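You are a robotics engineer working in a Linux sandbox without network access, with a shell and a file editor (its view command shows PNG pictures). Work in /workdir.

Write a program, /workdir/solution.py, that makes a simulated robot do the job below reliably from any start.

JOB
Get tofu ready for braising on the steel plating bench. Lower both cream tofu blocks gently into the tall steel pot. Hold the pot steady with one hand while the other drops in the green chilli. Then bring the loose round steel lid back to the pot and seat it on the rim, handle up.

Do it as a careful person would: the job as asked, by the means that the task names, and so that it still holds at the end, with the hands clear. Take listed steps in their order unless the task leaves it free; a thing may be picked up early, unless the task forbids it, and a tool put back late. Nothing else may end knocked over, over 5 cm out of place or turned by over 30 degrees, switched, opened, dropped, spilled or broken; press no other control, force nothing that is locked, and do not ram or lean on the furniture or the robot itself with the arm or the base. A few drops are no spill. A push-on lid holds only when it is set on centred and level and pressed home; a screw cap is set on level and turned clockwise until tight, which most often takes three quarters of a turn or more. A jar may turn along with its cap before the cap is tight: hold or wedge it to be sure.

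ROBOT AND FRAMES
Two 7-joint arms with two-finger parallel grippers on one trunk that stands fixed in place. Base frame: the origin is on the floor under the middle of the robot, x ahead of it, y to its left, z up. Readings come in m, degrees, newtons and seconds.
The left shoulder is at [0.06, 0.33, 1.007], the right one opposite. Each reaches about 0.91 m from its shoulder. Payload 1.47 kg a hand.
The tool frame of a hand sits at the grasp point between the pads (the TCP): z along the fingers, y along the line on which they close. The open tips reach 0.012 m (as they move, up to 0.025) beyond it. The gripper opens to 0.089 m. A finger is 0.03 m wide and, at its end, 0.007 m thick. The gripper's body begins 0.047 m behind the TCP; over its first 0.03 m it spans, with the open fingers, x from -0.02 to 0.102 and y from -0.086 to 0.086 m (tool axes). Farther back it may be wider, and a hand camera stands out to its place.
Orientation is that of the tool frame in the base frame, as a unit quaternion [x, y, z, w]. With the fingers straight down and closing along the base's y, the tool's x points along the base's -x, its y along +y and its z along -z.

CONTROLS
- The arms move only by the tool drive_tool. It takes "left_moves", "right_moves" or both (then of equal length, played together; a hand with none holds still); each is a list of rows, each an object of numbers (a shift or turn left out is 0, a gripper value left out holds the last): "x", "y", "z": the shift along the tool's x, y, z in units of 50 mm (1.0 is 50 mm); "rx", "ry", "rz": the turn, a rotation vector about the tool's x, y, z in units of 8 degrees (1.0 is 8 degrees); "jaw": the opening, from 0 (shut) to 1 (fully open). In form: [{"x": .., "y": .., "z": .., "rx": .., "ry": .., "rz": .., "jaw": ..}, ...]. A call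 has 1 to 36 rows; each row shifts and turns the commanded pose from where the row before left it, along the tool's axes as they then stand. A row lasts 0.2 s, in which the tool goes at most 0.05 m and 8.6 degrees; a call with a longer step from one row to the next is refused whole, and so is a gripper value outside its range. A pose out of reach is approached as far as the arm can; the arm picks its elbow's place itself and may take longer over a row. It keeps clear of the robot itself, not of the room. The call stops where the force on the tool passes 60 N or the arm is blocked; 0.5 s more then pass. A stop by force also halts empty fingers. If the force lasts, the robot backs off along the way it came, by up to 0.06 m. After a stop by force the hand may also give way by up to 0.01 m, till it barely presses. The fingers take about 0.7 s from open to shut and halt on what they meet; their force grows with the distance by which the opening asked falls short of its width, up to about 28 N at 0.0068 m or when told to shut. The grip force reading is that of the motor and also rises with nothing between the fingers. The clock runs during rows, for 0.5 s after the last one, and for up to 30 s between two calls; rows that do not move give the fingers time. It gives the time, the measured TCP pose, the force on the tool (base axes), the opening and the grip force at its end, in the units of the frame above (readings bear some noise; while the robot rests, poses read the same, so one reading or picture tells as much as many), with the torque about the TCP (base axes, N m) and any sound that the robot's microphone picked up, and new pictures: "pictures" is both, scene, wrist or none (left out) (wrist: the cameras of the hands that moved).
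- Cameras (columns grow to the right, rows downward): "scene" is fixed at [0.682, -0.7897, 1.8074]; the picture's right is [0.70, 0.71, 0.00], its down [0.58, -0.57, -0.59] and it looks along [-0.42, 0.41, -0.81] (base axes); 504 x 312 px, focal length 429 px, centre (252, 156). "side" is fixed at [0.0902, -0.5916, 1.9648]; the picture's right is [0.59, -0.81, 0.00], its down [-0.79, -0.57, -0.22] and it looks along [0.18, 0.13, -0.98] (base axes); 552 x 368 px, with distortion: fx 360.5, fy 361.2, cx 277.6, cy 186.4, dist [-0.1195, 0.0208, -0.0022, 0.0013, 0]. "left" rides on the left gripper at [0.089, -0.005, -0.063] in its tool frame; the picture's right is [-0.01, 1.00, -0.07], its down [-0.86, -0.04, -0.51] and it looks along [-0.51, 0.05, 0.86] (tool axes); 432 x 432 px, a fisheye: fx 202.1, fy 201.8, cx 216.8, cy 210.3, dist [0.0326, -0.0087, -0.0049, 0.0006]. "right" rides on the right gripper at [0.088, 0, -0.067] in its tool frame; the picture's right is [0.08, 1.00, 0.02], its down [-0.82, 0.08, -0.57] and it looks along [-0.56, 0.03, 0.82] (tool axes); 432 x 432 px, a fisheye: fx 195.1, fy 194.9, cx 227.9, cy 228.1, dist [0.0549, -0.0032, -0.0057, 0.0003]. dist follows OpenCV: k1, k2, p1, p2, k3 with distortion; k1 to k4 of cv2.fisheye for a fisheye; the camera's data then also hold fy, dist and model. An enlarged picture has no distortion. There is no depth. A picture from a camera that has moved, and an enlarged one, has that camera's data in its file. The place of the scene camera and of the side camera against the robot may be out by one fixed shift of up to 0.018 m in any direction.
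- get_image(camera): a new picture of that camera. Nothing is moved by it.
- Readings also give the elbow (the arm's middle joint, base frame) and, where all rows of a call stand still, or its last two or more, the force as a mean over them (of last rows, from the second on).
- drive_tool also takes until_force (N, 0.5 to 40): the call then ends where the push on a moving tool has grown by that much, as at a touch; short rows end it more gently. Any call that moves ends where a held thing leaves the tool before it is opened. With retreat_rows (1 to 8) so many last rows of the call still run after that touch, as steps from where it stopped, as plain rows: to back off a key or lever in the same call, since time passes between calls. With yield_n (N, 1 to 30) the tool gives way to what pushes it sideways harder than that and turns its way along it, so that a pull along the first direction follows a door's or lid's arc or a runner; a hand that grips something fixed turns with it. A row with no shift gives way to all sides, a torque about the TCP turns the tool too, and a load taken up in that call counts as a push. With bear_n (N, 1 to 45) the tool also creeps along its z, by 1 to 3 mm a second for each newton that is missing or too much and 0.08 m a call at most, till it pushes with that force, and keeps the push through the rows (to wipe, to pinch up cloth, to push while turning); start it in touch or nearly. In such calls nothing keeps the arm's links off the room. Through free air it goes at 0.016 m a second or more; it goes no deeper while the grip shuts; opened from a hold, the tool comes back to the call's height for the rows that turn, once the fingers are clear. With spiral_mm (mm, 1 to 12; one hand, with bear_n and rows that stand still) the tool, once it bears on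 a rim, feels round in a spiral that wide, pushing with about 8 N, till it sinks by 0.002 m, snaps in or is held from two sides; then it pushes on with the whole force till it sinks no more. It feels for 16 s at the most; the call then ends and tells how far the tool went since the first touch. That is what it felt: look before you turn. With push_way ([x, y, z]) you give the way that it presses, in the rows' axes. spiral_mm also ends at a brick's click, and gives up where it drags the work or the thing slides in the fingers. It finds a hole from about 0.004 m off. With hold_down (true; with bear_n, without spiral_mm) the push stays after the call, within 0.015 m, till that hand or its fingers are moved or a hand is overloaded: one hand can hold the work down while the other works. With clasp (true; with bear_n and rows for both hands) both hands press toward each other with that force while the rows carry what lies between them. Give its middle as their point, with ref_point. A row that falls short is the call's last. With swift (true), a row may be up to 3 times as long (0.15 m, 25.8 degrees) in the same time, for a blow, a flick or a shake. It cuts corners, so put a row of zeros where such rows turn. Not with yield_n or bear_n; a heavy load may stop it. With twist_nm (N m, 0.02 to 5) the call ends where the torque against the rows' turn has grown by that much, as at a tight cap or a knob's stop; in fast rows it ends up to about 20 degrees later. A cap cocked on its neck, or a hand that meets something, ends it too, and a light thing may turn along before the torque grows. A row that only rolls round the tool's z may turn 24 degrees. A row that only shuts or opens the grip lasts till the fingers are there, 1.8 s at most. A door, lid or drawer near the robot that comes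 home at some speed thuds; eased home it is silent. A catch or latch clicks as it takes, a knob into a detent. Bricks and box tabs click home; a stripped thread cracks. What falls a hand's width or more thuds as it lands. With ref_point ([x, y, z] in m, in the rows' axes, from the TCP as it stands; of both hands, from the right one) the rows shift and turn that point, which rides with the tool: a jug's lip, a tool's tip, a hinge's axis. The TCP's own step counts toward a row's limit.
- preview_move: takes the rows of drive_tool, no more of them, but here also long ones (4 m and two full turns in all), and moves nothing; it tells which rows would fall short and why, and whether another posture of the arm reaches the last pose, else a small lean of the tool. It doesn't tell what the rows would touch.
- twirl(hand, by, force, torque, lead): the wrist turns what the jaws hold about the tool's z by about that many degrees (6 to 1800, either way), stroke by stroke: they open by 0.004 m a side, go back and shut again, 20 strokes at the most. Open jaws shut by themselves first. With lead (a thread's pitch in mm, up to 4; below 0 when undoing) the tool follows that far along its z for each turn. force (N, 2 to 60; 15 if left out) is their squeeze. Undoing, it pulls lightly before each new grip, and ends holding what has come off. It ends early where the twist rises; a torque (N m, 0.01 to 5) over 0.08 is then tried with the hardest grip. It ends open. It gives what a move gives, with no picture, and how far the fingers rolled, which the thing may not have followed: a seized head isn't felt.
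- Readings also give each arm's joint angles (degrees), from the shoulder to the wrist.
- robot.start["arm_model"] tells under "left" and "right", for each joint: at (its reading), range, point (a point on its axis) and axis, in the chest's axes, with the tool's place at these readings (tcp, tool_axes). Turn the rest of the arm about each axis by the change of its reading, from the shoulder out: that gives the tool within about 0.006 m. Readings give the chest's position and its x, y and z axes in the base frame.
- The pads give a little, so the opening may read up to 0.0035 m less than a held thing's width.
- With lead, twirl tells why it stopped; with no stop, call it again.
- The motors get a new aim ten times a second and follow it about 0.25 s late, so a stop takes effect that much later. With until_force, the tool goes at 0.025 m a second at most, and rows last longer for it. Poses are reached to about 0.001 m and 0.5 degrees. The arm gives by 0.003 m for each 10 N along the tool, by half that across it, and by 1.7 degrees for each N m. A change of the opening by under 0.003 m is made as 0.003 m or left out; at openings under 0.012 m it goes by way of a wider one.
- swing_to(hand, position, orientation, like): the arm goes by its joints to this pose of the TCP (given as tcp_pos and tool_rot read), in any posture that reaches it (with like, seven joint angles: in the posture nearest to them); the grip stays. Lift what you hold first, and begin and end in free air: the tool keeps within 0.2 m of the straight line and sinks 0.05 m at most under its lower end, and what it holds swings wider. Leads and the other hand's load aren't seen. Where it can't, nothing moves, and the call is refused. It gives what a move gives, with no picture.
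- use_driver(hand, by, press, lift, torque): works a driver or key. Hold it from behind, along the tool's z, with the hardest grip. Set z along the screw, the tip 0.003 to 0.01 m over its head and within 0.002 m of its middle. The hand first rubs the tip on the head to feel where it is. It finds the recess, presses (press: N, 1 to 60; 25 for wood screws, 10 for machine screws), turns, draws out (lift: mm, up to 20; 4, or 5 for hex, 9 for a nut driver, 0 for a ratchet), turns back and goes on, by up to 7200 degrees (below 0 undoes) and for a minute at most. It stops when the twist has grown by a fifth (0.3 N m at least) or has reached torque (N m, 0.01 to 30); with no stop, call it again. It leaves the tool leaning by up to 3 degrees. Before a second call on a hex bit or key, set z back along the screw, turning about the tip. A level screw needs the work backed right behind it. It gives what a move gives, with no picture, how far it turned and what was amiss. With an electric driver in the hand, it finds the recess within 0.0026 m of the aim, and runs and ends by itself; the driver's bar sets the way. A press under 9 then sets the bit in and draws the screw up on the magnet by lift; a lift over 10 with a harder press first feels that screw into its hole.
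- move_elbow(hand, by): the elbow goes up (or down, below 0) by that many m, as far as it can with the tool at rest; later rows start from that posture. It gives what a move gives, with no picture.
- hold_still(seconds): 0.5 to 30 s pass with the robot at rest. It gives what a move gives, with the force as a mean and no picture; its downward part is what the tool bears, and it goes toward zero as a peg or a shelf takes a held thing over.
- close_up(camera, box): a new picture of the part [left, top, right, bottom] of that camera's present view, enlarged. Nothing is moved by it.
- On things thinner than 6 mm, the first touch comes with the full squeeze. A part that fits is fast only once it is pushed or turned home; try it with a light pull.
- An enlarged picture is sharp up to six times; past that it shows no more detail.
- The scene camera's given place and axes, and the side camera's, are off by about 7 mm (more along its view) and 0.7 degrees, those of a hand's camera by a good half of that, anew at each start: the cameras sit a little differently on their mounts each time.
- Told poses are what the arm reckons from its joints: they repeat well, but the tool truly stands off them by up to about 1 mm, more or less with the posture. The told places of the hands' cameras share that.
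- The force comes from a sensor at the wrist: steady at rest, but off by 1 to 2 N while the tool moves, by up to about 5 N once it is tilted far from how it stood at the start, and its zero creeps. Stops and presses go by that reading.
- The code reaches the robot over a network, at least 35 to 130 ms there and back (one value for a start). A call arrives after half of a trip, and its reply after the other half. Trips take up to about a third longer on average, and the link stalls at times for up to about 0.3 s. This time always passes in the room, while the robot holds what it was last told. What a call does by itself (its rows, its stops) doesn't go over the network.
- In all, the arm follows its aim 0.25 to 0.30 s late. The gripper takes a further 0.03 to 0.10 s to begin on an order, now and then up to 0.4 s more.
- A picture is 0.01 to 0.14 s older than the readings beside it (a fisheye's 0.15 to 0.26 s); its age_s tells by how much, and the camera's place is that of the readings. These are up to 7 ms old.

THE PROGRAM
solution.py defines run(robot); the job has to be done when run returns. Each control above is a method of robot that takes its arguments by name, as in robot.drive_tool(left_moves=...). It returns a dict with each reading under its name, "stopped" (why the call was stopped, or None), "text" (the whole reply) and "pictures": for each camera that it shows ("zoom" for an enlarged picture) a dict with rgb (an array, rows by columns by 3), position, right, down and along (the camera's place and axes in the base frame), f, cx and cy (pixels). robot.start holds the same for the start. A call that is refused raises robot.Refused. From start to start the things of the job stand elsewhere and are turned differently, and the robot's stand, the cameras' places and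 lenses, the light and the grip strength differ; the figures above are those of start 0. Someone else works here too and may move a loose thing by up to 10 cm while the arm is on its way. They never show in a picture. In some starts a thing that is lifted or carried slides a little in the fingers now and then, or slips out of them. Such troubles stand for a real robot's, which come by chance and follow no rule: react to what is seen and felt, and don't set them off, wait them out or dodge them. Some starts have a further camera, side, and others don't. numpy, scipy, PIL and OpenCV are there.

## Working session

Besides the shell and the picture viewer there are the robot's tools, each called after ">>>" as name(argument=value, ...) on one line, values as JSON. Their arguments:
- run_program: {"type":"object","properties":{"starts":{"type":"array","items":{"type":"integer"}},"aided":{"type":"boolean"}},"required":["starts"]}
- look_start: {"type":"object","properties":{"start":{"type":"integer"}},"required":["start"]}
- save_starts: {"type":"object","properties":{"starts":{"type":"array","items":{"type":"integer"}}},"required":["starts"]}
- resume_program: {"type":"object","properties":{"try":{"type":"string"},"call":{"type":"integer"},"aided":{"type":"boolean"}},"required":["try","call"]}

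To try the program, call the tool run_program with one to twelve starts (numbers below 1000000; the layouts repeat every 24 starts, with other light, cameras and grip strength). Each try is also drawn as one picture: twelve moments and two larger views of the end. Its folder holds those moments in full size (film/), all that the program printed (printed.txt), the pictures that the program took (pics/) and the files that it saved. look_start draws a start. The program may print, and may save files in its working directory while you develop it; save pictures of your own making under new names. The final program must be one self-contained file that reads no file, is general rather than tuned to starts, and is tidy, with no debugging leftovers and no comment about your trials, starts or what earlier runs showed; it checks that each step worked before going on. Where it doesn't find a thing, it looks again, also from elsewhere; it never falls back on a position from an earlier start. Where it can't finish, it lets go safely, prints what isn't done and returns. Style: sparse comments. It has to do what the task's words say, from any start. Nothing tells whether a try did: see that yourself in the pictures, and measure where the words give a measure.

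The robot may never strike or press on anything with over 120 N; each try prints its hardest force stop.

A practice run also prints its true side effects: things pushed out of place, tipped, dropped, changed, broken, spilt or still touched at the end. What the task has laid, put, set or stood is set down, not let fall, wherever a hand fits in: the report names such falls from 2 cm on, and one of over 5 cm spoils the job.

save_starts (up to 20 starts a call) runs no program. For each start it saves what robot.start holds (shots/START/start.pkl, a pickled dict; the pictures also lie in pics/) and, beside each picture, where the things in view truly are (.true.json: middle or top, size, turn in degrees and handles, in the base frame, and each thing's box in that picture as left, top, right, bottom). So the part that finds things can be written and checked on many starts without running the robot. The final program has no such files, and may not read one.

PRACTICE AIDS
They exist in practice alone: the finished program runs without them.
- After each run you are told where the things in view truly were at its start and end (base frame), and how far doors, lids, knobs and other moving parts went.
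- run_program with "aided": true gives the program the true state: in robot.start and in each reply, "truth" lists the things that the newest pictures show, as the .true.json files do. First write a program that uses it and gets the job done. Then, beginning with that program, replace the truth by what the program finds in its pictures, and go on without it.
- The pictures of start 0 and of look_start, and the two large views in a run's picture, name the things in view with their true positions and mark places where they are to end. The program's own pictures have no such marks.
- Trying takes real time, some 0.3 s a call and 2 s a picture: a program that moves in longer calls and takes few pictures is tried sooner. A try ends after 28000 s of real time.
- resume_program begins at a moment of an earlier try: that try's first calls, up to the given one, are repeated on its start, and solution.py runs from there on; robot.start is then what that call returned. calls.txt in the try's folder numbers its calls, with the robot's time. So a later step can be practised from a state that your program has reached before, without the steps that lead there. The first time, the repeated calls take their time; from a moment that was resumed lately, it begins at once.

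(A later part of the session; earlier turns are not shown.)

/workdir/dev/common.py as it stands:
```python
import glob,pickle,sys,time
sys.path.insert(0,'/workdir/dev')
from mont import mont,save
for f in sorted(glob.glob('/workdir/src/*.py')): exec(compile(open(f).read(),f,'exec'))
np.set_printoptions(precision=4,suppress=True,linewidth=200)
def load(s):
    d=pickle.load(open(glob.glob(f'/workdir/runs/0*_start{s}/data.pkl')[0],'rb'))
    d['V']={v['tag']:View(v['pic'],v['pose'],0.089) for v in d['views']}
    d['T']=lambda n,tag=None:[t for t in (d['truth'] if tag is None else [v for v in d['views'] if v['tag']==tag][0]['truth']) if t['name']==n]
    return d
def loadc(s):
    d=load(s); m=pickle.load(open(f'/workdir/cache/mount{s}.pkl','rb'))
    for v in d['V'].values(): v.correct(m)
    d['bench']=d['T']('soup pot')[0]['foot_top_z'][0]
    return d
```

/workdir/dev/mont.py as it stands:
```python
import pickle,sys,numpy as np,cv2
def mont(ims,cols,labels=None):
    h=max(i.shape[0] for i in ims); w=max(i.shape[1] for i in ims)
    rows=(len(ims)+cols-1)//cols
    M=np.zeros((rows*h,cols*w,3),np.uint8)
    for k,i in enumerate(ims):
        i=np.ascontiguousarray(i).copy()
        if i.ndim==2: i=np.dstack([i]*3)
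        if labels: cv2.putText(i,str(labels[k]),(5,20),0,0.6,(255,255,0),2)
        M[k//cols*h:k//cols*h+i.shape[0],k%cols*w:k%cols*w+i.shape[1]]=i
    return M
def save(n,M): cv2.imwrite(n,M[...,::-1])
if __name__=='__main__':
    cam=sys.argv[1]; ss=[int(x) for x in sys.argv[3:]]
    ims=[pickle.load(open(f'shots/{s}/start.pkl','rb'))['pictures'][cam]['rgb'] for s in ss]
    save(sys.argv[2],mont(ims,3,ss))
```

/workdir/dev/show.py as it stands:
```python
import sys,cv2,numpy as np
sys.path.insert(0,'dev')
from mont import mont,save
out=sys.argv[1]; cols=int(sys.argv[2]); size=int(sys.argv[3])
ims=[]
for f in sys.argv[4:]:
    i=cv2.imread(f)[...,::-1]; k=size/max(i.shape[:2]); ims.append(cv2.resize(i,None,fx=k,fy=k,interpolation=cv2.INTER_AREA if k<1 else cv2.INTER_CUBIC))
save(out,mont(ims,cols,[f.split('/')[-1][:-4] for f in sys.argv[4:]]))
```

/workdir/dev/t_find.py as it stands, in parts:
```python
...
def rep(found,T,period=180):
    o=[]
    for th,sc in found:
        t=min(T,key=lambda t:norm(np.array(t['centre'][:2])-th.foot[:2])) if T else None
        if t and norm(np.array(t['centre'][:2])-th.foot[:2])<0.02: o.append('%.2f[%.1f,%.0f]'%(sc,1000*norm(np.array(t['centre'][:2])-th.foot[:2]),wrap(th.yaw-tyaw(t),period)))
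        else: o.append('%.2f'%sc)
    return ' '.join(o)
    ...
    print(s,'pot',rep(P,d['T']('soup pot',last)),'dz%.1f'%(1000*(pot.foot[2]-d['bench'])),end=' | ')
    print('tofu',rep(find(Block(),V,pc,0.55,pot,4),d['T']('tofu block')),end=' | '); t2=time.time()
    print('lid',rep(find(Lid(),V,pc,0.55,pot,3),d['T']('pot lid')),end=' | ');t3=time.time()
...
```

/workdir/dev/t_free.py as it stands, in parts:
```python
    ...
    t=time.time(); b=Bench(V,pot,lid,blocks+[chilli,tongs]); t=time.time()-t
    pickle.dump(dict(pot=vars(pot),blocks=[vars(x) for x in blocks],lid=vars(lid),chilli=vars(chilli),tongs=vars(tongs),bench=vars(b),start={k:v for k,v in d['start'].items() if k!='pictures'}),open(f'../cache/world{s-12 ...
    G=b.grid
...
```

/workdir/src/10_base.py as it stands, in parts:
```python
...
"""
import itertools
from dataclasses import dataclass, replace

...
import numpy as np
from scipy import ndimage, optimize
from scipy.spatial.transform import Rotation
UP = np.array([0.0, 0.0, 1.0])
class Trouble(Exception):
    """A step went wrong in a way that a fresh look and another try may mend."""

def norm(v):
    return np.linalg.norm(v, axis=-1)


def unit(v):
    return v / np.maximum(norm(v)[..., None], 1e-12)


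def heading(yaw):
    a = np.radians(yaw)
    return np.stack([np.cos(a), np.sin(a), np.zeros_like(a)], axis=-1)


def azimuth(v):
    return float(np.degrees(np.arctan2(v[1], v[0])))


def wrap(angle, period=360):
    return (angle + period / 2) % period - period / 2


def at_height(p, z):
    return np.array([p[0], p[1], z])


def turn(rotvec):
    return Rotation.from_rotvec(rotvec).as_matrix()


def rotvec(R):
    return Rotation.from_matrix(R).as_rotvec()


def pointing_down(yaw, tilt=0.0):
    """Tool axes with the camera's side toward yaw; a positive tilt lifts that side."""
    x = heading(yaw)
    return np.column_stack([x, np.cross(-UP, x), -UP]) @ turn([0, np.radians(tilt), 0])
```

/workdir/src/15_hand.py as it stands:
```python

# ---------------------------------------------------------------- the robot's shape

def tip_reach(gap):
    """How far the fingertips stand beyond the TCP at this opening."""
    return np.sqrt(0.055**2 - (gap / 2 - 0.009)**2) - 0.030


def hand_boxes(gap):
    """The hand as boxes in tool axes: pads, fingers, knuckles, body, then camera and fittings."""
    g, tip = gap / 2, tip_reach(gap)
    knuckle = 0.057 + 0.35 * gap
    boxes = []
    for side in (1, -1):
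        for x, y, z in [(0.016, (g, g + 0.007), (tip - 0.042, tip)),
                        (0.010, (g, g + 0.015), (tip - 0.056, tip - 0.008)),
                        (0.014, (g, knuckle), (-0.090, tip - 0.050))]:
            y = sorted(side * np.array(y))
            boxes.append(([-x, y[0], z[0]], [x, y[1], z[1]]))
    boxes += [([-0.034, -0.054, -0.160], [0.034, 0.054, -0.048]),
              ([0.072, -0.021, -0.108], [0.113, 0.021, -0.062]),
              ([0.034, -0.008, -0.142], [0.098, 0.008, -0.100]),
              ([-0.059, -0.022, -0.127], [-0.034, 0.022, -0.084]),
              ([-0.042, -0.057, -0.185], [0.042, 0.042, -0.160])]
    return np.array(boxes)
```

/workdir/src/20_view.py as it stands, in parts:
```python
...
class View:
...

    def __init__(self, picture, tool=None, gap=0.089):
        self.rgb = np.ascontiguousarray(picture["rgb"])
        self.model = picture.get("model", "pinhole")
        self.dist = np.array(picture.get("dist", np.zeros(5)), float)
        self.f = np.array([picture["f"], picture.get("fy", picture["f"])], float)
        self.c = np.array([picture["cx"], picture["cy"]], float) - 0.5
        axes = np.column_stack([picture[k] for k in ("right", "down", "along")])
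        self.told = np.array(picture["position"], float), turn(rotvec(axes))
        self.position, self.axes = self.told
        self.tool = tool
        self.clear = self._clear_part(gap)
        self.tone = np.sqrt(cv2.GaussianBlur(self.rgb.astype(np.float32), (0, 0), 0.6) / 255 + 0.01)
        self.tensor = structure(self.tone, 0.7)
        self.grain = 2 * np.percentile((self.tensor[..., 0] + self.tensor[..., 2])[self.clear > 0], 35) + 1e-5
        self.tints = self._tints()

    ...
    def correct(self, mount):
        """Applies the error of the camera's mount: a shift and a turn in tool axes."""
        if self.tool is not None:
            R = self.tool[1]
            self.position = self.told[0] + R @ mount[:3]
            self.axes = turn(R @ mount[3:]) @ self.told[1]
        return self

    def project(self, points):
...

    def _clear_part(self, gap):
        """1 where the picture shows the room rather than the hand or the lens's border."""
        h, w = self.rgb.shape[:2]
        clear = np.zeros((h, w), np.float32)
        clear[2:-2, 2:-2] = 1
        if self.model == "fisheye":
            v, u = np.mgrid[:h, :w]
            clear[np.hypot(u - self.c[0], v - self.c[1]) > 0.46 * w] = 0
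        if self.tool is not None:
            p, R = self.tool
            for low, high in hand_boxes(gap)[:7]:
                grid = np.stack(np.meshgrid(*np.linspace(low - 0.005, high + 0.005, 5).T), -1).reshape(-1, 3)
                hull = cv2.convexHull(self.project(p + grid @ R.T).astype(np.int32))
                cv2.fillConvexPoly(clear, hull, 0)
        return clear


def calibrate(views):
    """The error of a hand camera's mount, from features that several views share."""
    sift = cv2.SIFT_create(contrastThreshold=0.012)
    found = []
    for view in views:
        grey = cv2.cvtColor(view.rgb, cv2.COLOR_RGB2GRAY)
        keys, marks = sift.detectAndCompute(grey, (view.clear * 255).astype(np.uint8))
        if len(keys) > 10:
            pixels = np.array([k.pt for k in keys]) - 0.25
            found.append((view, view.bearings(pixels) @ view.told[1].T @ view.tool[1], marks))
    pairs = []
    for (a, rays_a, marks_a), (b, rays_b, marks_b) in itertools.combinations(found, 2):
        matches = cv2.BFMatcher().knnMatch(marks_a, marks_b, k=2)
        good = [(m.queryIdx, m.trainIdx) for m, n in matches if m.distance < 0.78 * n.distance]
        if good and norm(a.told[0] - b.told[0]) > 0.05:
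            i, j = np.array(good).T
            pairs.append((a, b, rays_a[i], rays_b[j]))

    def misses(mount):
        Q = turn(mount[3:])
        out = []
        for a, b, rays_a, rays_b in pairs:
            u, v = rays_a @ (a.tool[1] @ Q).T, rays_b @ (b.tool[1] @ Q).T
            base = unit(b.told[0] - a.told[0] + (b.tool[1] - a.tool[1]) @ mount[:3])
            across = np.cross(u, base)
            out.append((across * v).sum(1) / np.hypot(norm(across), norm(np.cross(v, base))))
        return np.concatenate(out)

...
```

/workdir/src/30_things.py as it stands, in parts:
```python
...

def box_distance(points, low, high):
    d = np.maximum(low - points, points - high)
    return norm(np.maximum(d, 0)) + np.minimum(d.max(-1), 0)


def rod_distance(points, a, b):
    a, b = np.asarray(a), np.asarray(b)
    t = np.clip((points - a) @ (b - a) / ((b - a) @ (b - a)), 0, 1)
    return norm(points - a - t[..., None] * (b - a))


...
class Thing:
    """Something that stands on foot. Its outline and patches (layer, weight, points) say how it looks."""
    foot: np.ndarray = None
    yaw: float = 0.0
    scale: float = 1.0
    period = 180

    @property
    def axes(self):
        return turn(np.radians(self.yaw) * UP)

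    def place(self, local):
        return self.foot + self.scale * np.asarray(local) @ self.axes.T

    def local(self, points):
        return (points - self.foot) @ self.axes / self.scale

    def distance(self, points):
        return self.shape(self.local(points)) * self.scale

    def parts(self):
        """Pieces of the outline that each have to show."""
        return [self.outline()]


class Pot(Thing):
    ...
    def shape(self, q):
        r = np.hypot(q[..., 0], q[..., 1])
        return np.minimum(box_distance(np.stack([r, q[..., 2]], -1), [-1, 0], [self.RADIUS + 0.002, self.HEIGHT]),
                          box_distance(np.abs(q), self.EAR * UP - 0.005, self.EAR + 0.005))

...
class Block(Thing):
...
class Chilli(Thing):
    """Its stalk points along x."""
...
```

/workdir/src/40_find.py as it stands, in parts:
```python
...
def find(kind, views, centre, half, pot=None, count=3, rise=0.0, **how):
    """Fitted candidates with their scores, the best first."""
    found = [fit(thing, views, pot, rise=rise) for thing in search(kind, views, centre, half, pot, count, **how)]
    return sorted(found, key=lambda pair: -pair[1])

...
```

View /workdir/v/a.png

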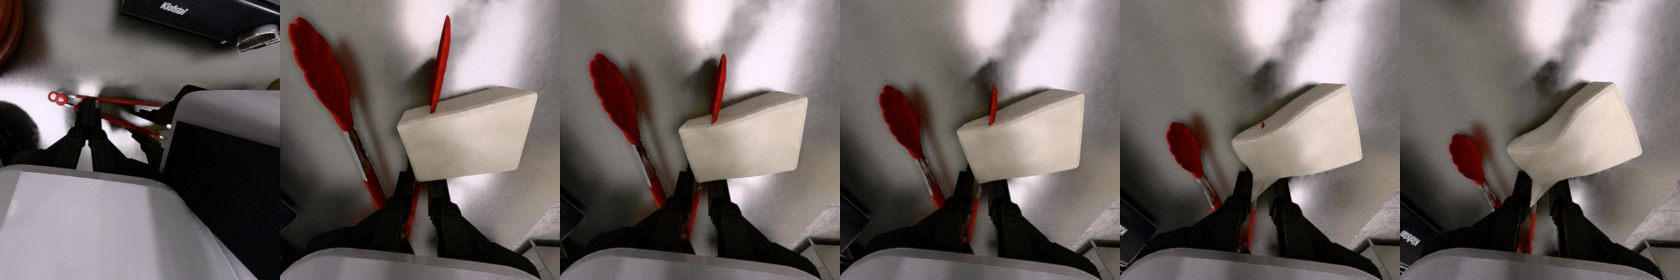

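```bash
cd /workdir && grep -o "\[(.*)\]" runs/020_start17/log.txt; ls runs/020_start17/pics; cat runs/020_start17/printed.txt | tail -5; python3 dev/show.py v/a.png 3 560 runs/020_start17/film/09* runs/020_start17/film/1[01]*
```

```text
[('tofu', [0.558, -0.247, 0.841]), ('tong', [0.657, -0.248, 0.841])]
[('tofu', [0.558, -0.242, 0.841]), ('tong', [0.657, -0.246, 0.841])]
[('tofu', [0.552, -0.248, 0.841]), ('tong', [0.657, -0.247, 0.841])]
[('tofu', [0.54, -0.257, 0.841]), ('tong', [0.657, -0.248, 0.841])]
[('tofu', [0.518, -0.276, 0.841]), ('tong', [0.654, -0.253, 0.841])]
[('tofu', [0.484, -0.302, 0.842]), ('tong', [0.623, -0.27, 0.841])]
034_zoom.json
034_zoom.png
041_zoom.json
041_zoom.png
046_zoom.json
046_zoom.png
051_zoom.json
051_zoom.png
060_zoom.json
060_zoom.png
072_zoom.json
072_zoom.png
```

View /workdir/v/a.png

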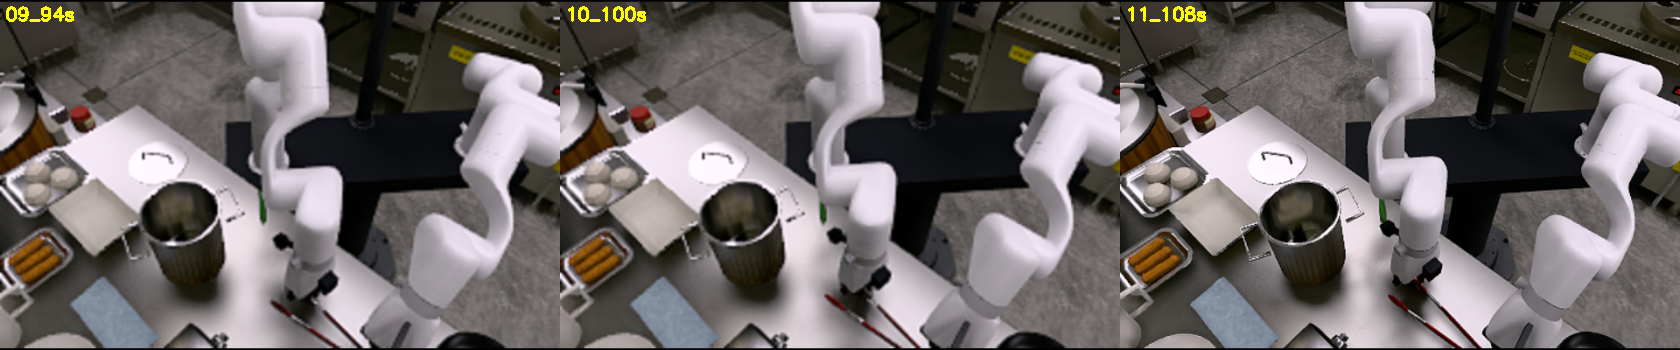

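```bash
cd /workdir && grep -h "STOPPED" runs/0*/log.txt runs/0*/full.txt runs/0*/printed.txt 2>/dev/null | sed 's/[0-9.-]\+/N/g' | sort | uniq -c | cut -c1-330; grep -h -i "preview\|would" runs/0*/log.txt runs/0*/full.txt 2>/dev/null | cut -c1-400 | head -5; sed -n 20,23p runs/020_start17/calls.txt | cut -c1-300; grep "^move" runs/020_start17/full.txt | head -14 | cut -c1-200
```

```text
      3   STOPPED stopped in row N (left hand): the force on the tool changed by as much as was asked (hand on the other arm); the commanded pose now lies on the row's line, as far along as the tool got
      4   STOPPED stopped in row N (left hand): the force on the tool changed by as much as was asked; the commanded pose now lies on the row's line, as far along as the tool got
      1   STOPPED stopped in row N (left hand): the force on the tool passed its limit at N N (the readings are from after the stop) (hand on the other arm); the commanded pose is now the measured one
     24   STOPPED stopped in row N (right hand): the force on the tool changed by as much as was asked; the commanded pose now lies on the row's line, as far along as the tool got
      2   STOPPED stopped in row N (right hand): the force on the tool passed its limit at N N (the readings are from after the stop) (hand on the other arm); the commanded pose is now the measured one
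      4   STOPPED stopped in row N (right hand): the held thing left the tool; the commanded pose is now the measured one
20 40.1 s drive_tool
21 43.8 s drive_tool
22 47.5 s drive_tool
23 53.9 s drive_tool
move right [ 0.6348 -0.2156  0.9163] err [ 0.4  0.4 -0.4] ang 0.22 F [-0.3, -0.3, -0.6] gap 0.02 0.1 q [8, 24, 3, 92, -2, 62, -22]
move right [ 0.6348 -0.2156  0.9163] err [ 0.3  0.  -0.1] ang 0.21 F [-0.2, -0.1, 0.1] gap 0.02 0.1 q [19, 25, -9, 92, 4, 62, 63]
move right [ 0.6348 -0.2156  0.9163] err [ 0.7  0.4 -0.1] ang 0.25 F [0.0, 0.1, -0.1] gap 0.02 0.1 q [30, 26, -23, 91, 11, 63, 149]
move right [ 0.6348 -0.2156  0.8563] err [0.3 0.2 0. ] ang 0.44 F [0.0, 0.3, 0.0] gap 0.02 0.0 q [29, 30, -22, 96, 12, 55, 147]
move left [ 0.684  -0.0955  0.94  ] err [0.5 0.8 2.2] ang 0.49 F [0.1, 0.0, 0.3] gap 0.0 18.8 q [23, 39, 11, 79, 8, 30, -12]
move left [ 0.704  -0.1755  0.9   ] err [-5.2 21.5 10.3] ang 0.24 F [0.1, -0.2, -0.1] gap 0.0 17.8 q [30, 51, 9, 63, 5, 33, -7]
move left [ 0.704  -0.1755  0.86  ] err [ 2.7  4.4 17.3] ang 2.84 F [-12.2, 16.8, 17.1] gap 0.0 17.7 q [30, 57, 10, 59, 5, 28, -9]
move right [ 0.6184 -0.2271  0.8563] err [0.6 4.4 2.9] ang 3.0 F [2.0, -7.3, -1.4] gap 0.0148 1.2 q [31, 25, -22, 104, 11, 50, 146]
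move right [ 0.6143 -0.2299  0.8563] err [0.8 5.  2.7] ang 1.14 F [4.0, -2.5, 0.9] gap 0.0148 1.6 q [31, 26, -23, 102, 11, 53, 147]
move right [ 0.6102 -0.2328  0.8563] err [-2.3  0.4 -3. ] ang 0.36 F [0.2, -0.2, 0.1] gap 0.014 0.1 q [30, 25, -23, 104, 12, 52, 147]
move right [ 0.6061 -0.2357  0.8563] err [ 0.1  0.5 -0.1] ang 0.36 F [0.5, 1.0, -0.6] gap 0.014 0.5 q [30, 24, -23, 105, 12, 52, 146]
move right [ 0.602  -0.2385  0.8563] err [0.4 0.8 0.6] ang 0.12 F [1.6, 2.0, -0.6] gap 0.0144 1.0 q [30, 24, -23, 106, 11, 52, 146]
move right [ 0.5979 -0.2414  0.8563] err [0.4 0.7 0. ] ang 0.26 F [2.5, 3.6, 0.4] gap 0.0144 0.8 q [30, 23, -23, 107, 11, 51, 146]
move right [ 0.5938 -0.2443  0.8563] err [0.3 0.6 1. ] ang 0.4 F [3.9, 4.8, 0.7] gap 0.0148 1.5 q [30, 22, -23, 109, 11, 50, 146]
```

```bash
cd /workdir && python3 - <<'E'
p='src/10_base.py'; s=open(p).read()
s=s.replace('import itertools\n','import functools\nimport heapq\nimport itertools\n')
a=s.index('def pointing_down')
s=s[:a]+'''def pointing_down(yaw, tilt=0.0, roll=0.0):
    """Tool axes with the camera's side toward yaw; a positive tilt lifts that side."""
    angles = np.stack(np.broadcast_arrays(yaw, np.negative(tilt), np.add(roll, 180)), -1)
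    return Rotation.from_euler("ZYX", angles, degrees=True).as_matrix()


def frame(p=(0, 0, 0), R=np.eye(3)):
    p = np.asarray(p, float)
    T = np.zeros(np.broadcast_shapes(p.shape[:-1], R.shape[:-2]) + (4, 4))
    T[..., :3, :3], T[..., :3, 3], T[..., 3, 3] = R, p, 1
    return T


def raised(T, by):
    return frame(by * UP) @ T


def carried(T, points):
    return points @ T[..., :3, :3].swapaxes(-1, -2) + T[..., None, :3, 3]


def xyz(x, y, z):
    return np.stack(np.broadcast_arrays(x, y, z), -1).astype(float)


def choices(*values):
    """Every combination, as one array for each list of values."""
    return [a.ravel() for a in np.meshgrid(*values, indexing="ij")]


def ranked(cost, penalty, batch=120):
    """(total, index) by rising cost plus penalty; penalties are worked out only as far as needed."""
    order, ready = [k for k in np.argsort(cost) if np.isfinite(cost[k])], []
    for start in range(0, len(order), batch):
        some = np.array(order[start:start + batch])
        while ready and ready[0][0] <= cost[some[0]] + 0.05:
            yield heapq.heappop(ready)
        for total, k in zip(cost[some] + penalty(some), some):
            if np.isfinite(total):
                heapq.heappush(ready, (total, k))
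    yield from sorted(ready)


def in_turn(*penalties):
    """The sum of penalties, each asked only about what the earlier ones let pass."""
    def total(some):
        sums = np.zeros(len(some))
        for penalty in penalties:
            open_ = np.isfinite(sums)
            if open_.any():
                sums[open_] += penalty(some[open_])
        return sums
    return total

'''
s=s.replace('''def norm(v):
    return np.linalg.norm(v, axis=-1)''','''def norm(v):
    return np.sqrt(np.einsum("...i,...i", v, v))''')
s=s.replace('''def azimuth(v):
    return float(np.degrees(np.arctan2(v[1], v[0])))''','''def azimuth(v):
    return np.degrees(np.arctan2(v[..., 1], v[..., 0]))''')
s=s.replace('from scipy import ndimage','from numpy.linalg import inv\nfrom scipy import ndimage')
open(p,'w').write(s)

p='src/15_hand.py'; s=open(p).read()
s=s.rstrip('\n')+'''


@functools.lru_cache(maxsize=None)
def hand_points(gap):
    points = []
    for low, high in hand_boxes(gap):
        counts = np.maximum(np.round((high - low) / (0.009 if high[2] > 0 else 0.022)).astype(int) + 1, 2)
        grid = np.stack(choices(*map(np.linspace, low, high, counts)), -1)
        points.append(grid[box_distance(grid, low, high) > -1e-6])
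    return np.vstack(points)


def box_distance(points, low, high):
    d = np.maximum(low - points, points - high)
    return norm(np.maximum(d, 0)) + np.minimum(d.max(-1), 0)


class Chain:
    """An arm's joints, for many postures at once."""
    STRETCH = 0.649
    BALLS = np.array([0.045] * 3 + [0.05] * 2 + [0.055] * 6 + [0.07] * 7)

    def __init__(self, start, hand):
        model = start["arm_model"][hand]
        chest, axes = np.array(start["chest position"]), np.array(start["chest axes"])
        self.at, (self.low, self.high) = np.radians(model["at"]), np.radians(model["range"]).T
        self.points, self.axes = chest + np.array(model["point"]) @ axes, unit(np.array(model["axis"]) @ axes)
        self.tool = frame(chest + np.array(model["tcp"]) @ axes, turn(rotvec((np.array(model["tool_axes"]) @ axes).T)))
        self.shoulder = self.points[0]
        self.outward = np.sign(self.shoulder[1])

    def forward(self, q):
        T, points, axes = np.tile(np.eye(4), (len(q), 1, 1)), [], []
        for point, axis, angle in zip(self.points, self.axes, (q - self.at).T):
            points.append(T[:, :3, :3] @ point + T[:, :3, 3])
            axes.append(T[:, :3, :3] @ axis)
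            R = turn(np.outer(angle, axis))
            T = T @ frame(point - R @ point, R)
        return T @ self.tool, np.stack(points, 1), np.stack(axes, 1)

    def solve(self, poses):
        """Postures with the elbow up for these poses, and by how much each misses."""
        q = np.tile([0, 0.1, 0, 1.4, 0, 1.3, 0], (len(poses), 1))
        q[:, 0] = np.radians(azimuth(poses[:, :3, 3] - 0.25 * poses[:, :3, 2] - self.shoulder)) * self.axes[0, 2]
        for i in range(24):
            T, points, axes = self.forward(q)
            twist = rotvec(poses[:, :3, :3] @ T[:, :3, :3].swapaxes(1, 2))
            miss = np.c_[poses[:, :3, 3] - T[:, :3, 3], 0.25 * twist]
            if i == 0:
                q[:, 6] = (twist * axes[:, 6]).sum(1)
                continue
            J = np.concatenate([np.cross(axes, T[:, None, :3, 3] - points), 0.25 * axes], axis=2)
            pull = (-q * [0, 0, 0.6, 0, 0.1, 0, 0] * (i < 17))[..., None]
            Jt = J.swapaxes(1, 2)
            step = (pull + J @ np.linalg.solve(Jt @ J + 1e-4 * np.eye(6), miss[..., None] - Jt @ pull))[..., 0]
            q += step * np.minimum(1, 0.4 / (np.abs(step).max(1, keepdims=True) + 1e-9))
            q[:, 6] = wrap(q[:, 6], 2 * np.pi)
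        return q, norm(miss)

    def strain(self, q, miss):
        """0 for an easy posture, more near a limit, infinite where the arm can't."""
        slack = np.degrees(np.minimum(q - self.low, self.high - q).min(1))
        spare = self.STRETCH - norm(self.forward(q)[1][:, 5] - self.shoulder)
        cramp = np.clip(np.abs(q[:, 4]) - 1.0, 0, None)
        return np.where(miss < 0.001, tight(slack, 4, 35) / 2 + tight(spare, 0.004, 0.04) / 2 + cramp, np.inf)

    def balls(self, q):
        """Centres of the balls that cover wrist, forearm, upper arm and column."""
        T, points, axes = self.forward(q)
        shoulder, elbow, wrist = points[:, 0], points[:, 3], points[:, 5]
        out = 0.04 * self.outward * axes[:, 5]
        centres = [T[:, :3, 3] - d * T[:, :3, 2] for d in (0.19, 0.23, 0.27)] + [wrist, wrist + out]
        centres += [elbow + t * (wrist - elbow) + side for t in (0.25, 0.5, 0.75) for side in (0, out)]
        centres += [shoulder + t * (elbow - shoulder) for t in (0.33, 0.66, 1)]
        centres += [shoulder + s * 0.03 * axes[:, 1] for s in (1, -1)] + [shoulder - d * UP for d in (0.08, 0.16)]
        return np.stack(centres, 1)


def tight(room, least, ample):
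    """A penalty that is 0 with ample room, 2 with the least that will do, and infinite below that."""
    return np.where(room >= least, 2 * np.clip((ample - room) / (ample - least), 0, 1)**2, np.inf)


@dataclass
class ArmShape:
    """An arm as an obstacle for the other one, with the margin that the robot keeps."""
    pose: np.ndarray
    gap: float
    centres: np.ndarray

    def distance(self, points):
        local = carried(inv(self.pose), points)
        parts = [box_distance(local, low, high) for low, high in hand_boxes(self.gap)]
        parts += [norm(points - centre) - radius for centre, radius in zip(self.centres, Chain.BALLS)]
        return np.min(parts, axis=0) - 0.015

'''
open(p,'w').write(s)

p='src/30_things.py'; s=open(p).read()
a=s.index('def box_distance'); b=s.index('def rod_distance'); s=s[:a]+s[b:]
s=s.replace('''    def place(self, local):''','''    @property
    def pose(self):
        return frame(self.foot, self.axes)

    def place(self, local):''')
s=s.replace('''                          box_distance(np.abs(q), self.EAR * UP - 0.005, self.EAR + 0.005))''','''                          box_distance(np.abs(q), -1, self.EAR + 0.005))''')
open(p,'w').write(s)

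p='src/20_view.py'; s=open(p).read()
s=s.replace('R = self.tool[1]','R = self.tool[:3, :3]').replace('view.tool[1]','view.tool[:3, :3]')
s=s.replace('''            u, v = rays_a @ (a.tool[1] @ Q).T, rays_b @ (b.tool[1] @ Q).T
            base = unit(b.told[0] - a.told[0] + (b.tool[1] - a.tool[1]) @ mount[:3])''','''            A, B = a.tool[:3, :3], b.tool[:3, :3]
            u, v = rays_a @ (A @ Q).T, rays_b @ (B @ Q).T
            base = unit(b.told[0] - a.told[0] + (B - A) @ mount[:3])''')
s=s.replace('def __init__(self, picture, tool=None, gap=0.089):','def __init__(self, picture, tool=None, gap=0.089, load=None):').replace('self._clear_part(gap)','self._clear_part(gap, load)').replace('def _clear_part(self, gap):','def _clear_part(self, gap, load):')
a=s.index('            p, R = self.tool\n'); b=s.index('        return clear')
s=s[:a]+'''            parts = [np.stack(choices(*np.linspace(low - 0.005, high + 0.005, 5).T), -1) for low, high in hand_boxes(gap)[:7]]
            for part in parts + ([] if load is None else [load]):
                cv2.fillConvexPoly(clear, cv2.convexHull(self.project(carried(self.tool, part)).astype(np.int32)), 0)
'''+s[b:]
s=s.replace("rather than the hand or the lens's border","rather than the hand, its load or the lens's border")
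open(p,'w').write(s)
E
cat > src/50_arm.py <<'E'

# ---------------------------------------------------------------- moving an arm

class Dropped(Trouble):
    """What the hand held has left it."""


class Arm:
    """One arm: where it may go among the things of the room, and going there."""

    def __init__(self, room, name):
        self.room, self.name = room, name
        self.chain = Chain(room.robot.start, name)
        self.load = None
        self.other = None

    def read(self, key):
        return np.array(self.room.latest[f"{self.name}_{key}"], float)

    @property
    def pose(self):
        return frame(self.read("tcp_pos"), Rotation.from_quat(self.read("tool_rot")).as_matrix())

    @property
    def gap(self):
        return float(np.clip(self.read("finger_gap"), 0, 0.089))

    def shape(self, pose=None, gap=None):
        if pose is None:
            return ArmShape(self.pose, self.gap, self.chain.balls(np.radians(self.read("joint angles"))[None])[0])
        return ArmShape(pose, gap, self.chain.balls(self.chain.solve(pose[None])[0])[0])

    def obstacles(self, *skip):
        return [thing for thing in self.room.things() if thing not in skip] + [self.other.shape()]

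    def hand_room(self, poses, gap, obstacles, load=None):
        """The least distance of the hand and its load from the obstacles and the bench, at each pose."""
        local = hand_points(round(gap, 3))
        points = carried(poses, local if load is None else np.vstack([local, load]))
        bulky = np.flatnonzero(local[:, 2] < -0.02)
        room = np.min([norm(points[..., :2] - self.chain.shoulder[:2]) - 0.09, norm(points[..., :2]) - 0.06], axis=0)
        for thing in obstacles:
            near = thing.distance(carried(poses, -0.08 * UP[None]))[:, 0] < (0.2 if load is None else 0.35)
            room[near] = np.minimum(room[near], thing.distance(points[near]))
        room[:, bulky] = np.minimum(room[:, bulky], points[:, bulky, 2] - self.room.height) - 0.002
        return room.min(1)

    def arm_room(self, q, obstacles):
        centres = self.chain.balls(q)[:, :-4]
        room = [thing.distance(centres) for thing in obstacles] + [centres[..., 2] - self.room.height]
        return (np.min(room, axis=0) - Chain.BALLS[:-4]).min(1)

    def penalty(self, poses, gap, obstacles, lift=0.05, load=None):
        """How awkward each pose is, together with the pose that much above it."""
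        def posture(some, by):
            q, miss = self.chain.solve(raised(poses[some], by))
            return (self.chain.strain(q, miss) + tight(self.arm_room(q, obstacles), 0.008, 0.04)) / 2

        return in_turn(lambda some: tight(self.hand_room(poses[some], gap, obstacles, load), 0.002, 0.02),
                       lambda some: posture(some, 0), lambda some: posture(some, lift))(np.arange(len(poses)))

    def route(self, goal, gap, obstacles, step):
        """Poses, one for each row, that lead up, across and down to goal."""
        start, centre = self.pose, at_height(self.chain.shoulder, 0)
        a, b = start[:3, 3] - centre, goal[:3, 3] - centre
        change = Rotation.from_matrix(goal[:3, :3] @ start[:3, :3].T).as_quat()
        short = wrap(2 * np.arctan2(change[2], change[3]), 2 * np.pi)
        ends = np.minimum(self.hand_room(np.stack([start, goal]), gap, obstacles, self.load) - 0.003, 0.02)
        tops = max(a[2], b[2]) + np.arange(0, 0.33, 0.04)
        for (first, last), top, spin in itertools.product([(0, 1), (0.3, 1), (0, 0.7), (0.3, 0.7)], tops,
                                                          [short, short - np.copysign(2 * np.pi, short)]):
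            lean = rotvec(start[:3, :3].T @ turn(-spin * UP) @ goal[:3, :3])
            share, z, need = [], [], []
            for s0, s1, z0, z1, room in [(0, first, a[2], top, ends[0]), (first, last, top, top, 0.02),
                                         (last, 1, top, b[2], ends[1])]:
                n = int(np.ceil(max(np.hypot((s1 - s0) * 1.1 * norm((b - a)[:2]), z1 - z0) / step,
                                    (s1 - s0) * np.degrees(np.hypot(spin, norm(lean))) / 7.5)))
                share, z = np.r_[share, np.linspace(s0, s1, n + 1)[1:]], np.r_[z, np.linspace(z0, z1, n + 1)[1:]]
                need += [room] * n
            radius = norm(a[:2]) + share * (norm(b[:2]) - norm(a[:2]))
            way = heading(azimuth(a) + share * wrap(azimuth(b) - azimuth(a)))
            path = frame(centre + radius[:, None] * way + np.outer(z, UP),
                         turn(np.outer(share * spin, UP)) @ start[:3, :3] @ turn(np.outer(share, lean)))
            if (self.hand_room(path, gap, obstacles, self.load) < need).any():
                continue
            q, miss = self.chain.solve(path)
            roll = np.r_[np.radians(self.read("joint angles")[6]), q[:, 6]]
            if (miss.max() < 0.002 and np.abs(np.diff(roll)).max() < 3 and np.abs(np.diff(q, axis=0)).max(initial=0) < 0.9
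                    and self.arm_room(q, obstacles).min() > 0):
                return path
        return None

    def follow(self, path, gap=None, **options):
        """Drives through the poses; True if a touch ended it."""
        rows, last = [], self.pose
        for pose in path:
            step = inv(last) @ pose
            twist = rotvec(step[:3, :3])
            n = int(max(norm(step[:3, 3]) / 0.049, np.degrees(norm(twist)) / 8.4)) + 1
            for i in range(n):
                values = np.r_[step[:3, 3] @ turn(twist * i / n) / 0.05, np.degrees(twist) / 8] / n
                rows.append(dict(zip(("x", "y", "z", "rx", "ry", "rz"), values.tolist())))
            last = pose
        if gap is not None:
            rows[0]["jaw"] = gap / 0.089
        for first in range(0, len(rows), 36):
            stopped = self.room.call("drive_tool", **{f"{self.name}_moves": rows[first:first + 36]}, **options)["stopped"]
            if stopped and "left the tool" in stopped:
                self.load = None
                raise Dropped(f"the {self.name} hand lost what it held")
            if stopped and "as was asked" not in stopped:
                raise Trouble(stopped)
            if stopped:
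                return True
        return False

    def miss(self, goal):
        step = inv(self.pose) @ goal
        return norm(step[:3, 3]) + 0.1 * norm(rotvec(step[:3, :3]))

    def move(self, goal, step=0.03, **options):
        """Goes straight to goal; True if a touch ended it."""
        start = self.pose
        twist = rotvec(start[:3, :3].T @ goal[:3, :3])
        shift = goal[:3, 3] - start[:3, 3]
        share = np.linspace(0, 1, int(max(norm(shift), 0.2 * norm(twist)) / step) + 2)[1:, None]
        touched = self.follow(frame(start[:3, 3] + share * shift, start[:3, :3] @ turn(share * twist)), **options)
        if not touched and self.miss(goal) > 0.015:
            raise Trouble(f"the {self.name} arm fell short")
        return touched

    def feel(self, goal, force):
        """Creeps toward goal; True if something pushes back before it gets there."""
        rest = self.read("ft_force")
        for _ in range(5):
            if not self.move(goal, 0.004, until_force=force):
                return False
            if norm(self.read("ft_force") - rest) > 0.6 * force:
                break
        return True

    def jaw(self, gap):
        self.room.call("drive_tool", **{f"{self.name}_moves": [{"jaw": gap / 0.089}]})

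    def swing(self, goal):
        """Goes by the joints into the posture with the elbow up; only for free air."""
        like = np.degrees(self.chain.solve(goal[None])[0][0])
        try:
            self.room.call("swing_to", hand=self.name, position=goal[:3, 3].tolist(), like=like.tolist(),
                           orientation=Rotation.from_matrix(goal[:3, :3]).as_quat().tolist())
        except self.room.robot.Refused:
            return False
        return self.miss(goal) < 0.01

    def travel(self, goal, gap=None, skip=(), step=None):
        step = step or (0.045 if self.load is None else 0.025)
        for attempt in range(2):
            path = self.route(goal, max(self.gap, gap or 0), self.obstacles(*skip), step)
            if path is not None:
                self.follow(path, gap)
                if self.miss(goal) < 0.008:
                    return
            if attempt == 0:
                self.unwind(goal)
        raise Trouble(f"the {self.name} arm found no way")

    def high_poses(self, near):
        """Poses in free air above near, the most alike first."""
        inward, upright = choices(np.arange(0, 0.3, 0.04), [0, 0.5, 1])
        way = unit(at_height(near[:3, 3] - self.chain.shoulder, 0))
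        poses = frame(at_height(near[:3, 3], self.room.height + 0.36) - np.outer(inward, way),
                      turn(np.outer(upright, np.cross(near[:3, 2], -UP))) @ near[:3, :3])
        found = ranked(5 * inward + upright / 2, lambda some: self.penalty(poses[some], self.gap, self.obstacles(), 0))
        return [poses[k] for _, k in found]

    def unwind(self, toward):
        """Rises into free air and takes an easy posture there, above toward."""
        here = self.pose
        top = self.room.height + 0.36
        if here[2, 3] < top - 0.03:
            lifts = raised(here, np.arange(0.02, top - here[2, 3], 0.02)[:, None])
            self.follow([*lifts[self.chain.solve(lifts)[1] < 0.001], *self.high_poses(here)[:1]] or lifts)
        if self.pose[2, 3] > top - 0.08:
            any(self.swing(pose) for pose in self.high_poses(toward)[:3])

    def park(self):
        side = self.chain.outward
        goal = frame(self.chain.shoulder + [0.27, 0, 0.24], pointing_down(10 * side))
        if self.miss(goal) > 0.01 and not (self.pose[2, 3] > self.room.height + 0.33 and self.swing(goal)):
            self.travel(goal)

E
```

```text
(no output)
```

```bash
cd /workdir/dev && sed -i "s/View(v\['pic'\],v\['pose'\],0.089)/View(v['pic'],frame(*v['pose']),0.089)/" common.py && cat > t_close.py <<'E'
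from common import *
from t_find import rep
for s in map(int,sys.argv[1:]):
    d=loadc(s); w=pickle.load(open(f'../cache/world{s-120}.pkl','rb')); pot=Pot(**w['pot']); o=[]
    for tag in d['V']:
        if not tag.endswith('zoom'): continue
        V=[d['V'][tag]]
        name,kind={'t':('tofu block',Block()),'c':('chilli',Chilli()),'l':('pot lid',Lid())}[tag[0]]
        v=V[0]; c=v.position+v.axes[:,2]*(d['bench']-v.position[2])/v.axes[2,2]
        F=find(kind,V,c,0.15,pot,3,step=0.002)
        o.append(tag[0]+' '+rep(F,d['T'](name),kind.period))
        if tag[0]=='t': o[-1]+=' alt %.2f %.2f s%.3f'%(*[find(Block(size=z),V,c,0.15,pot,1,step=0.002)[0][1] for z in (Block.ON_EDGE,Block.ON_END)],fit(F[0][0],V,pot,0.001,0,1,0.02)[0].scale)
        if tag[0]=='c': o[-1]+=' %s'%(1000*F[0][0].local(np.array(d['T'](name)[0]['centre']))[:2]).round(0)
    print(s,' | '.join(sorted(o)[:3]))
E
export OMP_NUM_THREADS=1 OPENBLAS_NUM_THREADS=1; (python3 t_close.py $(seq 120 2 131) > /tmp/a.txt 2>/dev/null & python3 t_close.py $(seq 132 2 143) > /tmp/b.txt 2>/tmp/err; wait); cat /tmp/a.txt /tmp/b.txt; tail -3 /tmp/err
```

```text
120 c 1.81[4.2,-0] 0.53 0.52 [-4. -1.] | l 0.78[1.7,1] 0.21 0.20 | t 1.38[0.3,0] 1.34[1.0,-0] 0.44 alt 0.97 0.91 s1.028
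122 c 1.76[4.9,-0] 0.74 0.74 [-5.  1.] | l 0.90[1.8,0] 0.16 0.13 | t 1.33[2.0,-1] 1.31[2.7,0] 0.31 alt 0.92 0.92 s1.028
124 c 1.79[0.7,-0] 0.82 0.63 [ 0. -1.] | l 0.75[0.4,2] 0.27 0.26 | t 1.33[1.2,0] 1.23[1.8,1] 0.35 alt 1.02 0.92 s1.029
126 c 1.87[1.7,0] 0.90 0.77 [1. 1.] | l 0.75[1.4,-3] 0.17 0.16 | t 1.37[0.8,0] 1.16[1.5,-0] 0.33 alt 1.03 0.91 s1.034
128 c 1.86[1.3,-1] 0.55 0.48 [1. 0.] | l 0.77[1.3,-1] 0.21 0.18 | t 1.33[0.7,0] 1.13[1.9,0] 0.54 alt 0.94 0.88 s1.023
130 c 1.77[0.8,-0] 0.67 0.47 [1. 1.] | l 0.82[1.2,0] 0.23 0.09 | t 1.33[0.7,0] 1.31[0.8,-0] 0.29 alt 0.97 0.88 s1.027
132 c 1.84[0.8,-1] 0.90 0.85 [-1. -1.] | l 0.78[1.1,0] 0.25 0.15 | t 1.32[1.1,-1] 1.29[1.1,0] 0.38 alt 1.00 0.91 s1.033
134 c 1.85[1.0,-0] 0.62 0.57 [ 1. -0.] | l 0.83[0.1,-2] 0.20 0.18 | t 1.35[0.6,1] 1.19[0.9,-0] 0.34 alt 1.00 0.91 s1.036
136 c 1.80[2.4,-0] 0.77 0.53 [ 1. -2.] | l 0.77[1.3,0] 0.18 0.15 | t 1.28[0.7,0] 1.25[1.8,-1] 0.21 alt 0.93 0.87 s1.036
138 c 1.82[0.5,0] 0.71 0.51 [0. 0.] | l 0.79[0.8,0] 0.08 0.08 | t 1.36[0.9,-1] 1.35[0.8,0] 0.27 alt 1.03 0.92 s1.031
140 c 1.83[0.8,-0] 0.77 0.54 [1. 0.] | l 0.78[0.3,-4] 0.24 0.10 | t 1.39[0.1,0] 1.34[1.3,0] 0.28 alt 0.98 0.97 s1.022
142 c 1.80[1.0,-0] 0.89 0.87 [1. 1.] | l 0.77[0.5,-4] 0.10 0.10 | t 1.21[1.2,1] 1.16[0.6,1] 0.45 alt 0.93 0.74 s1.037
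```

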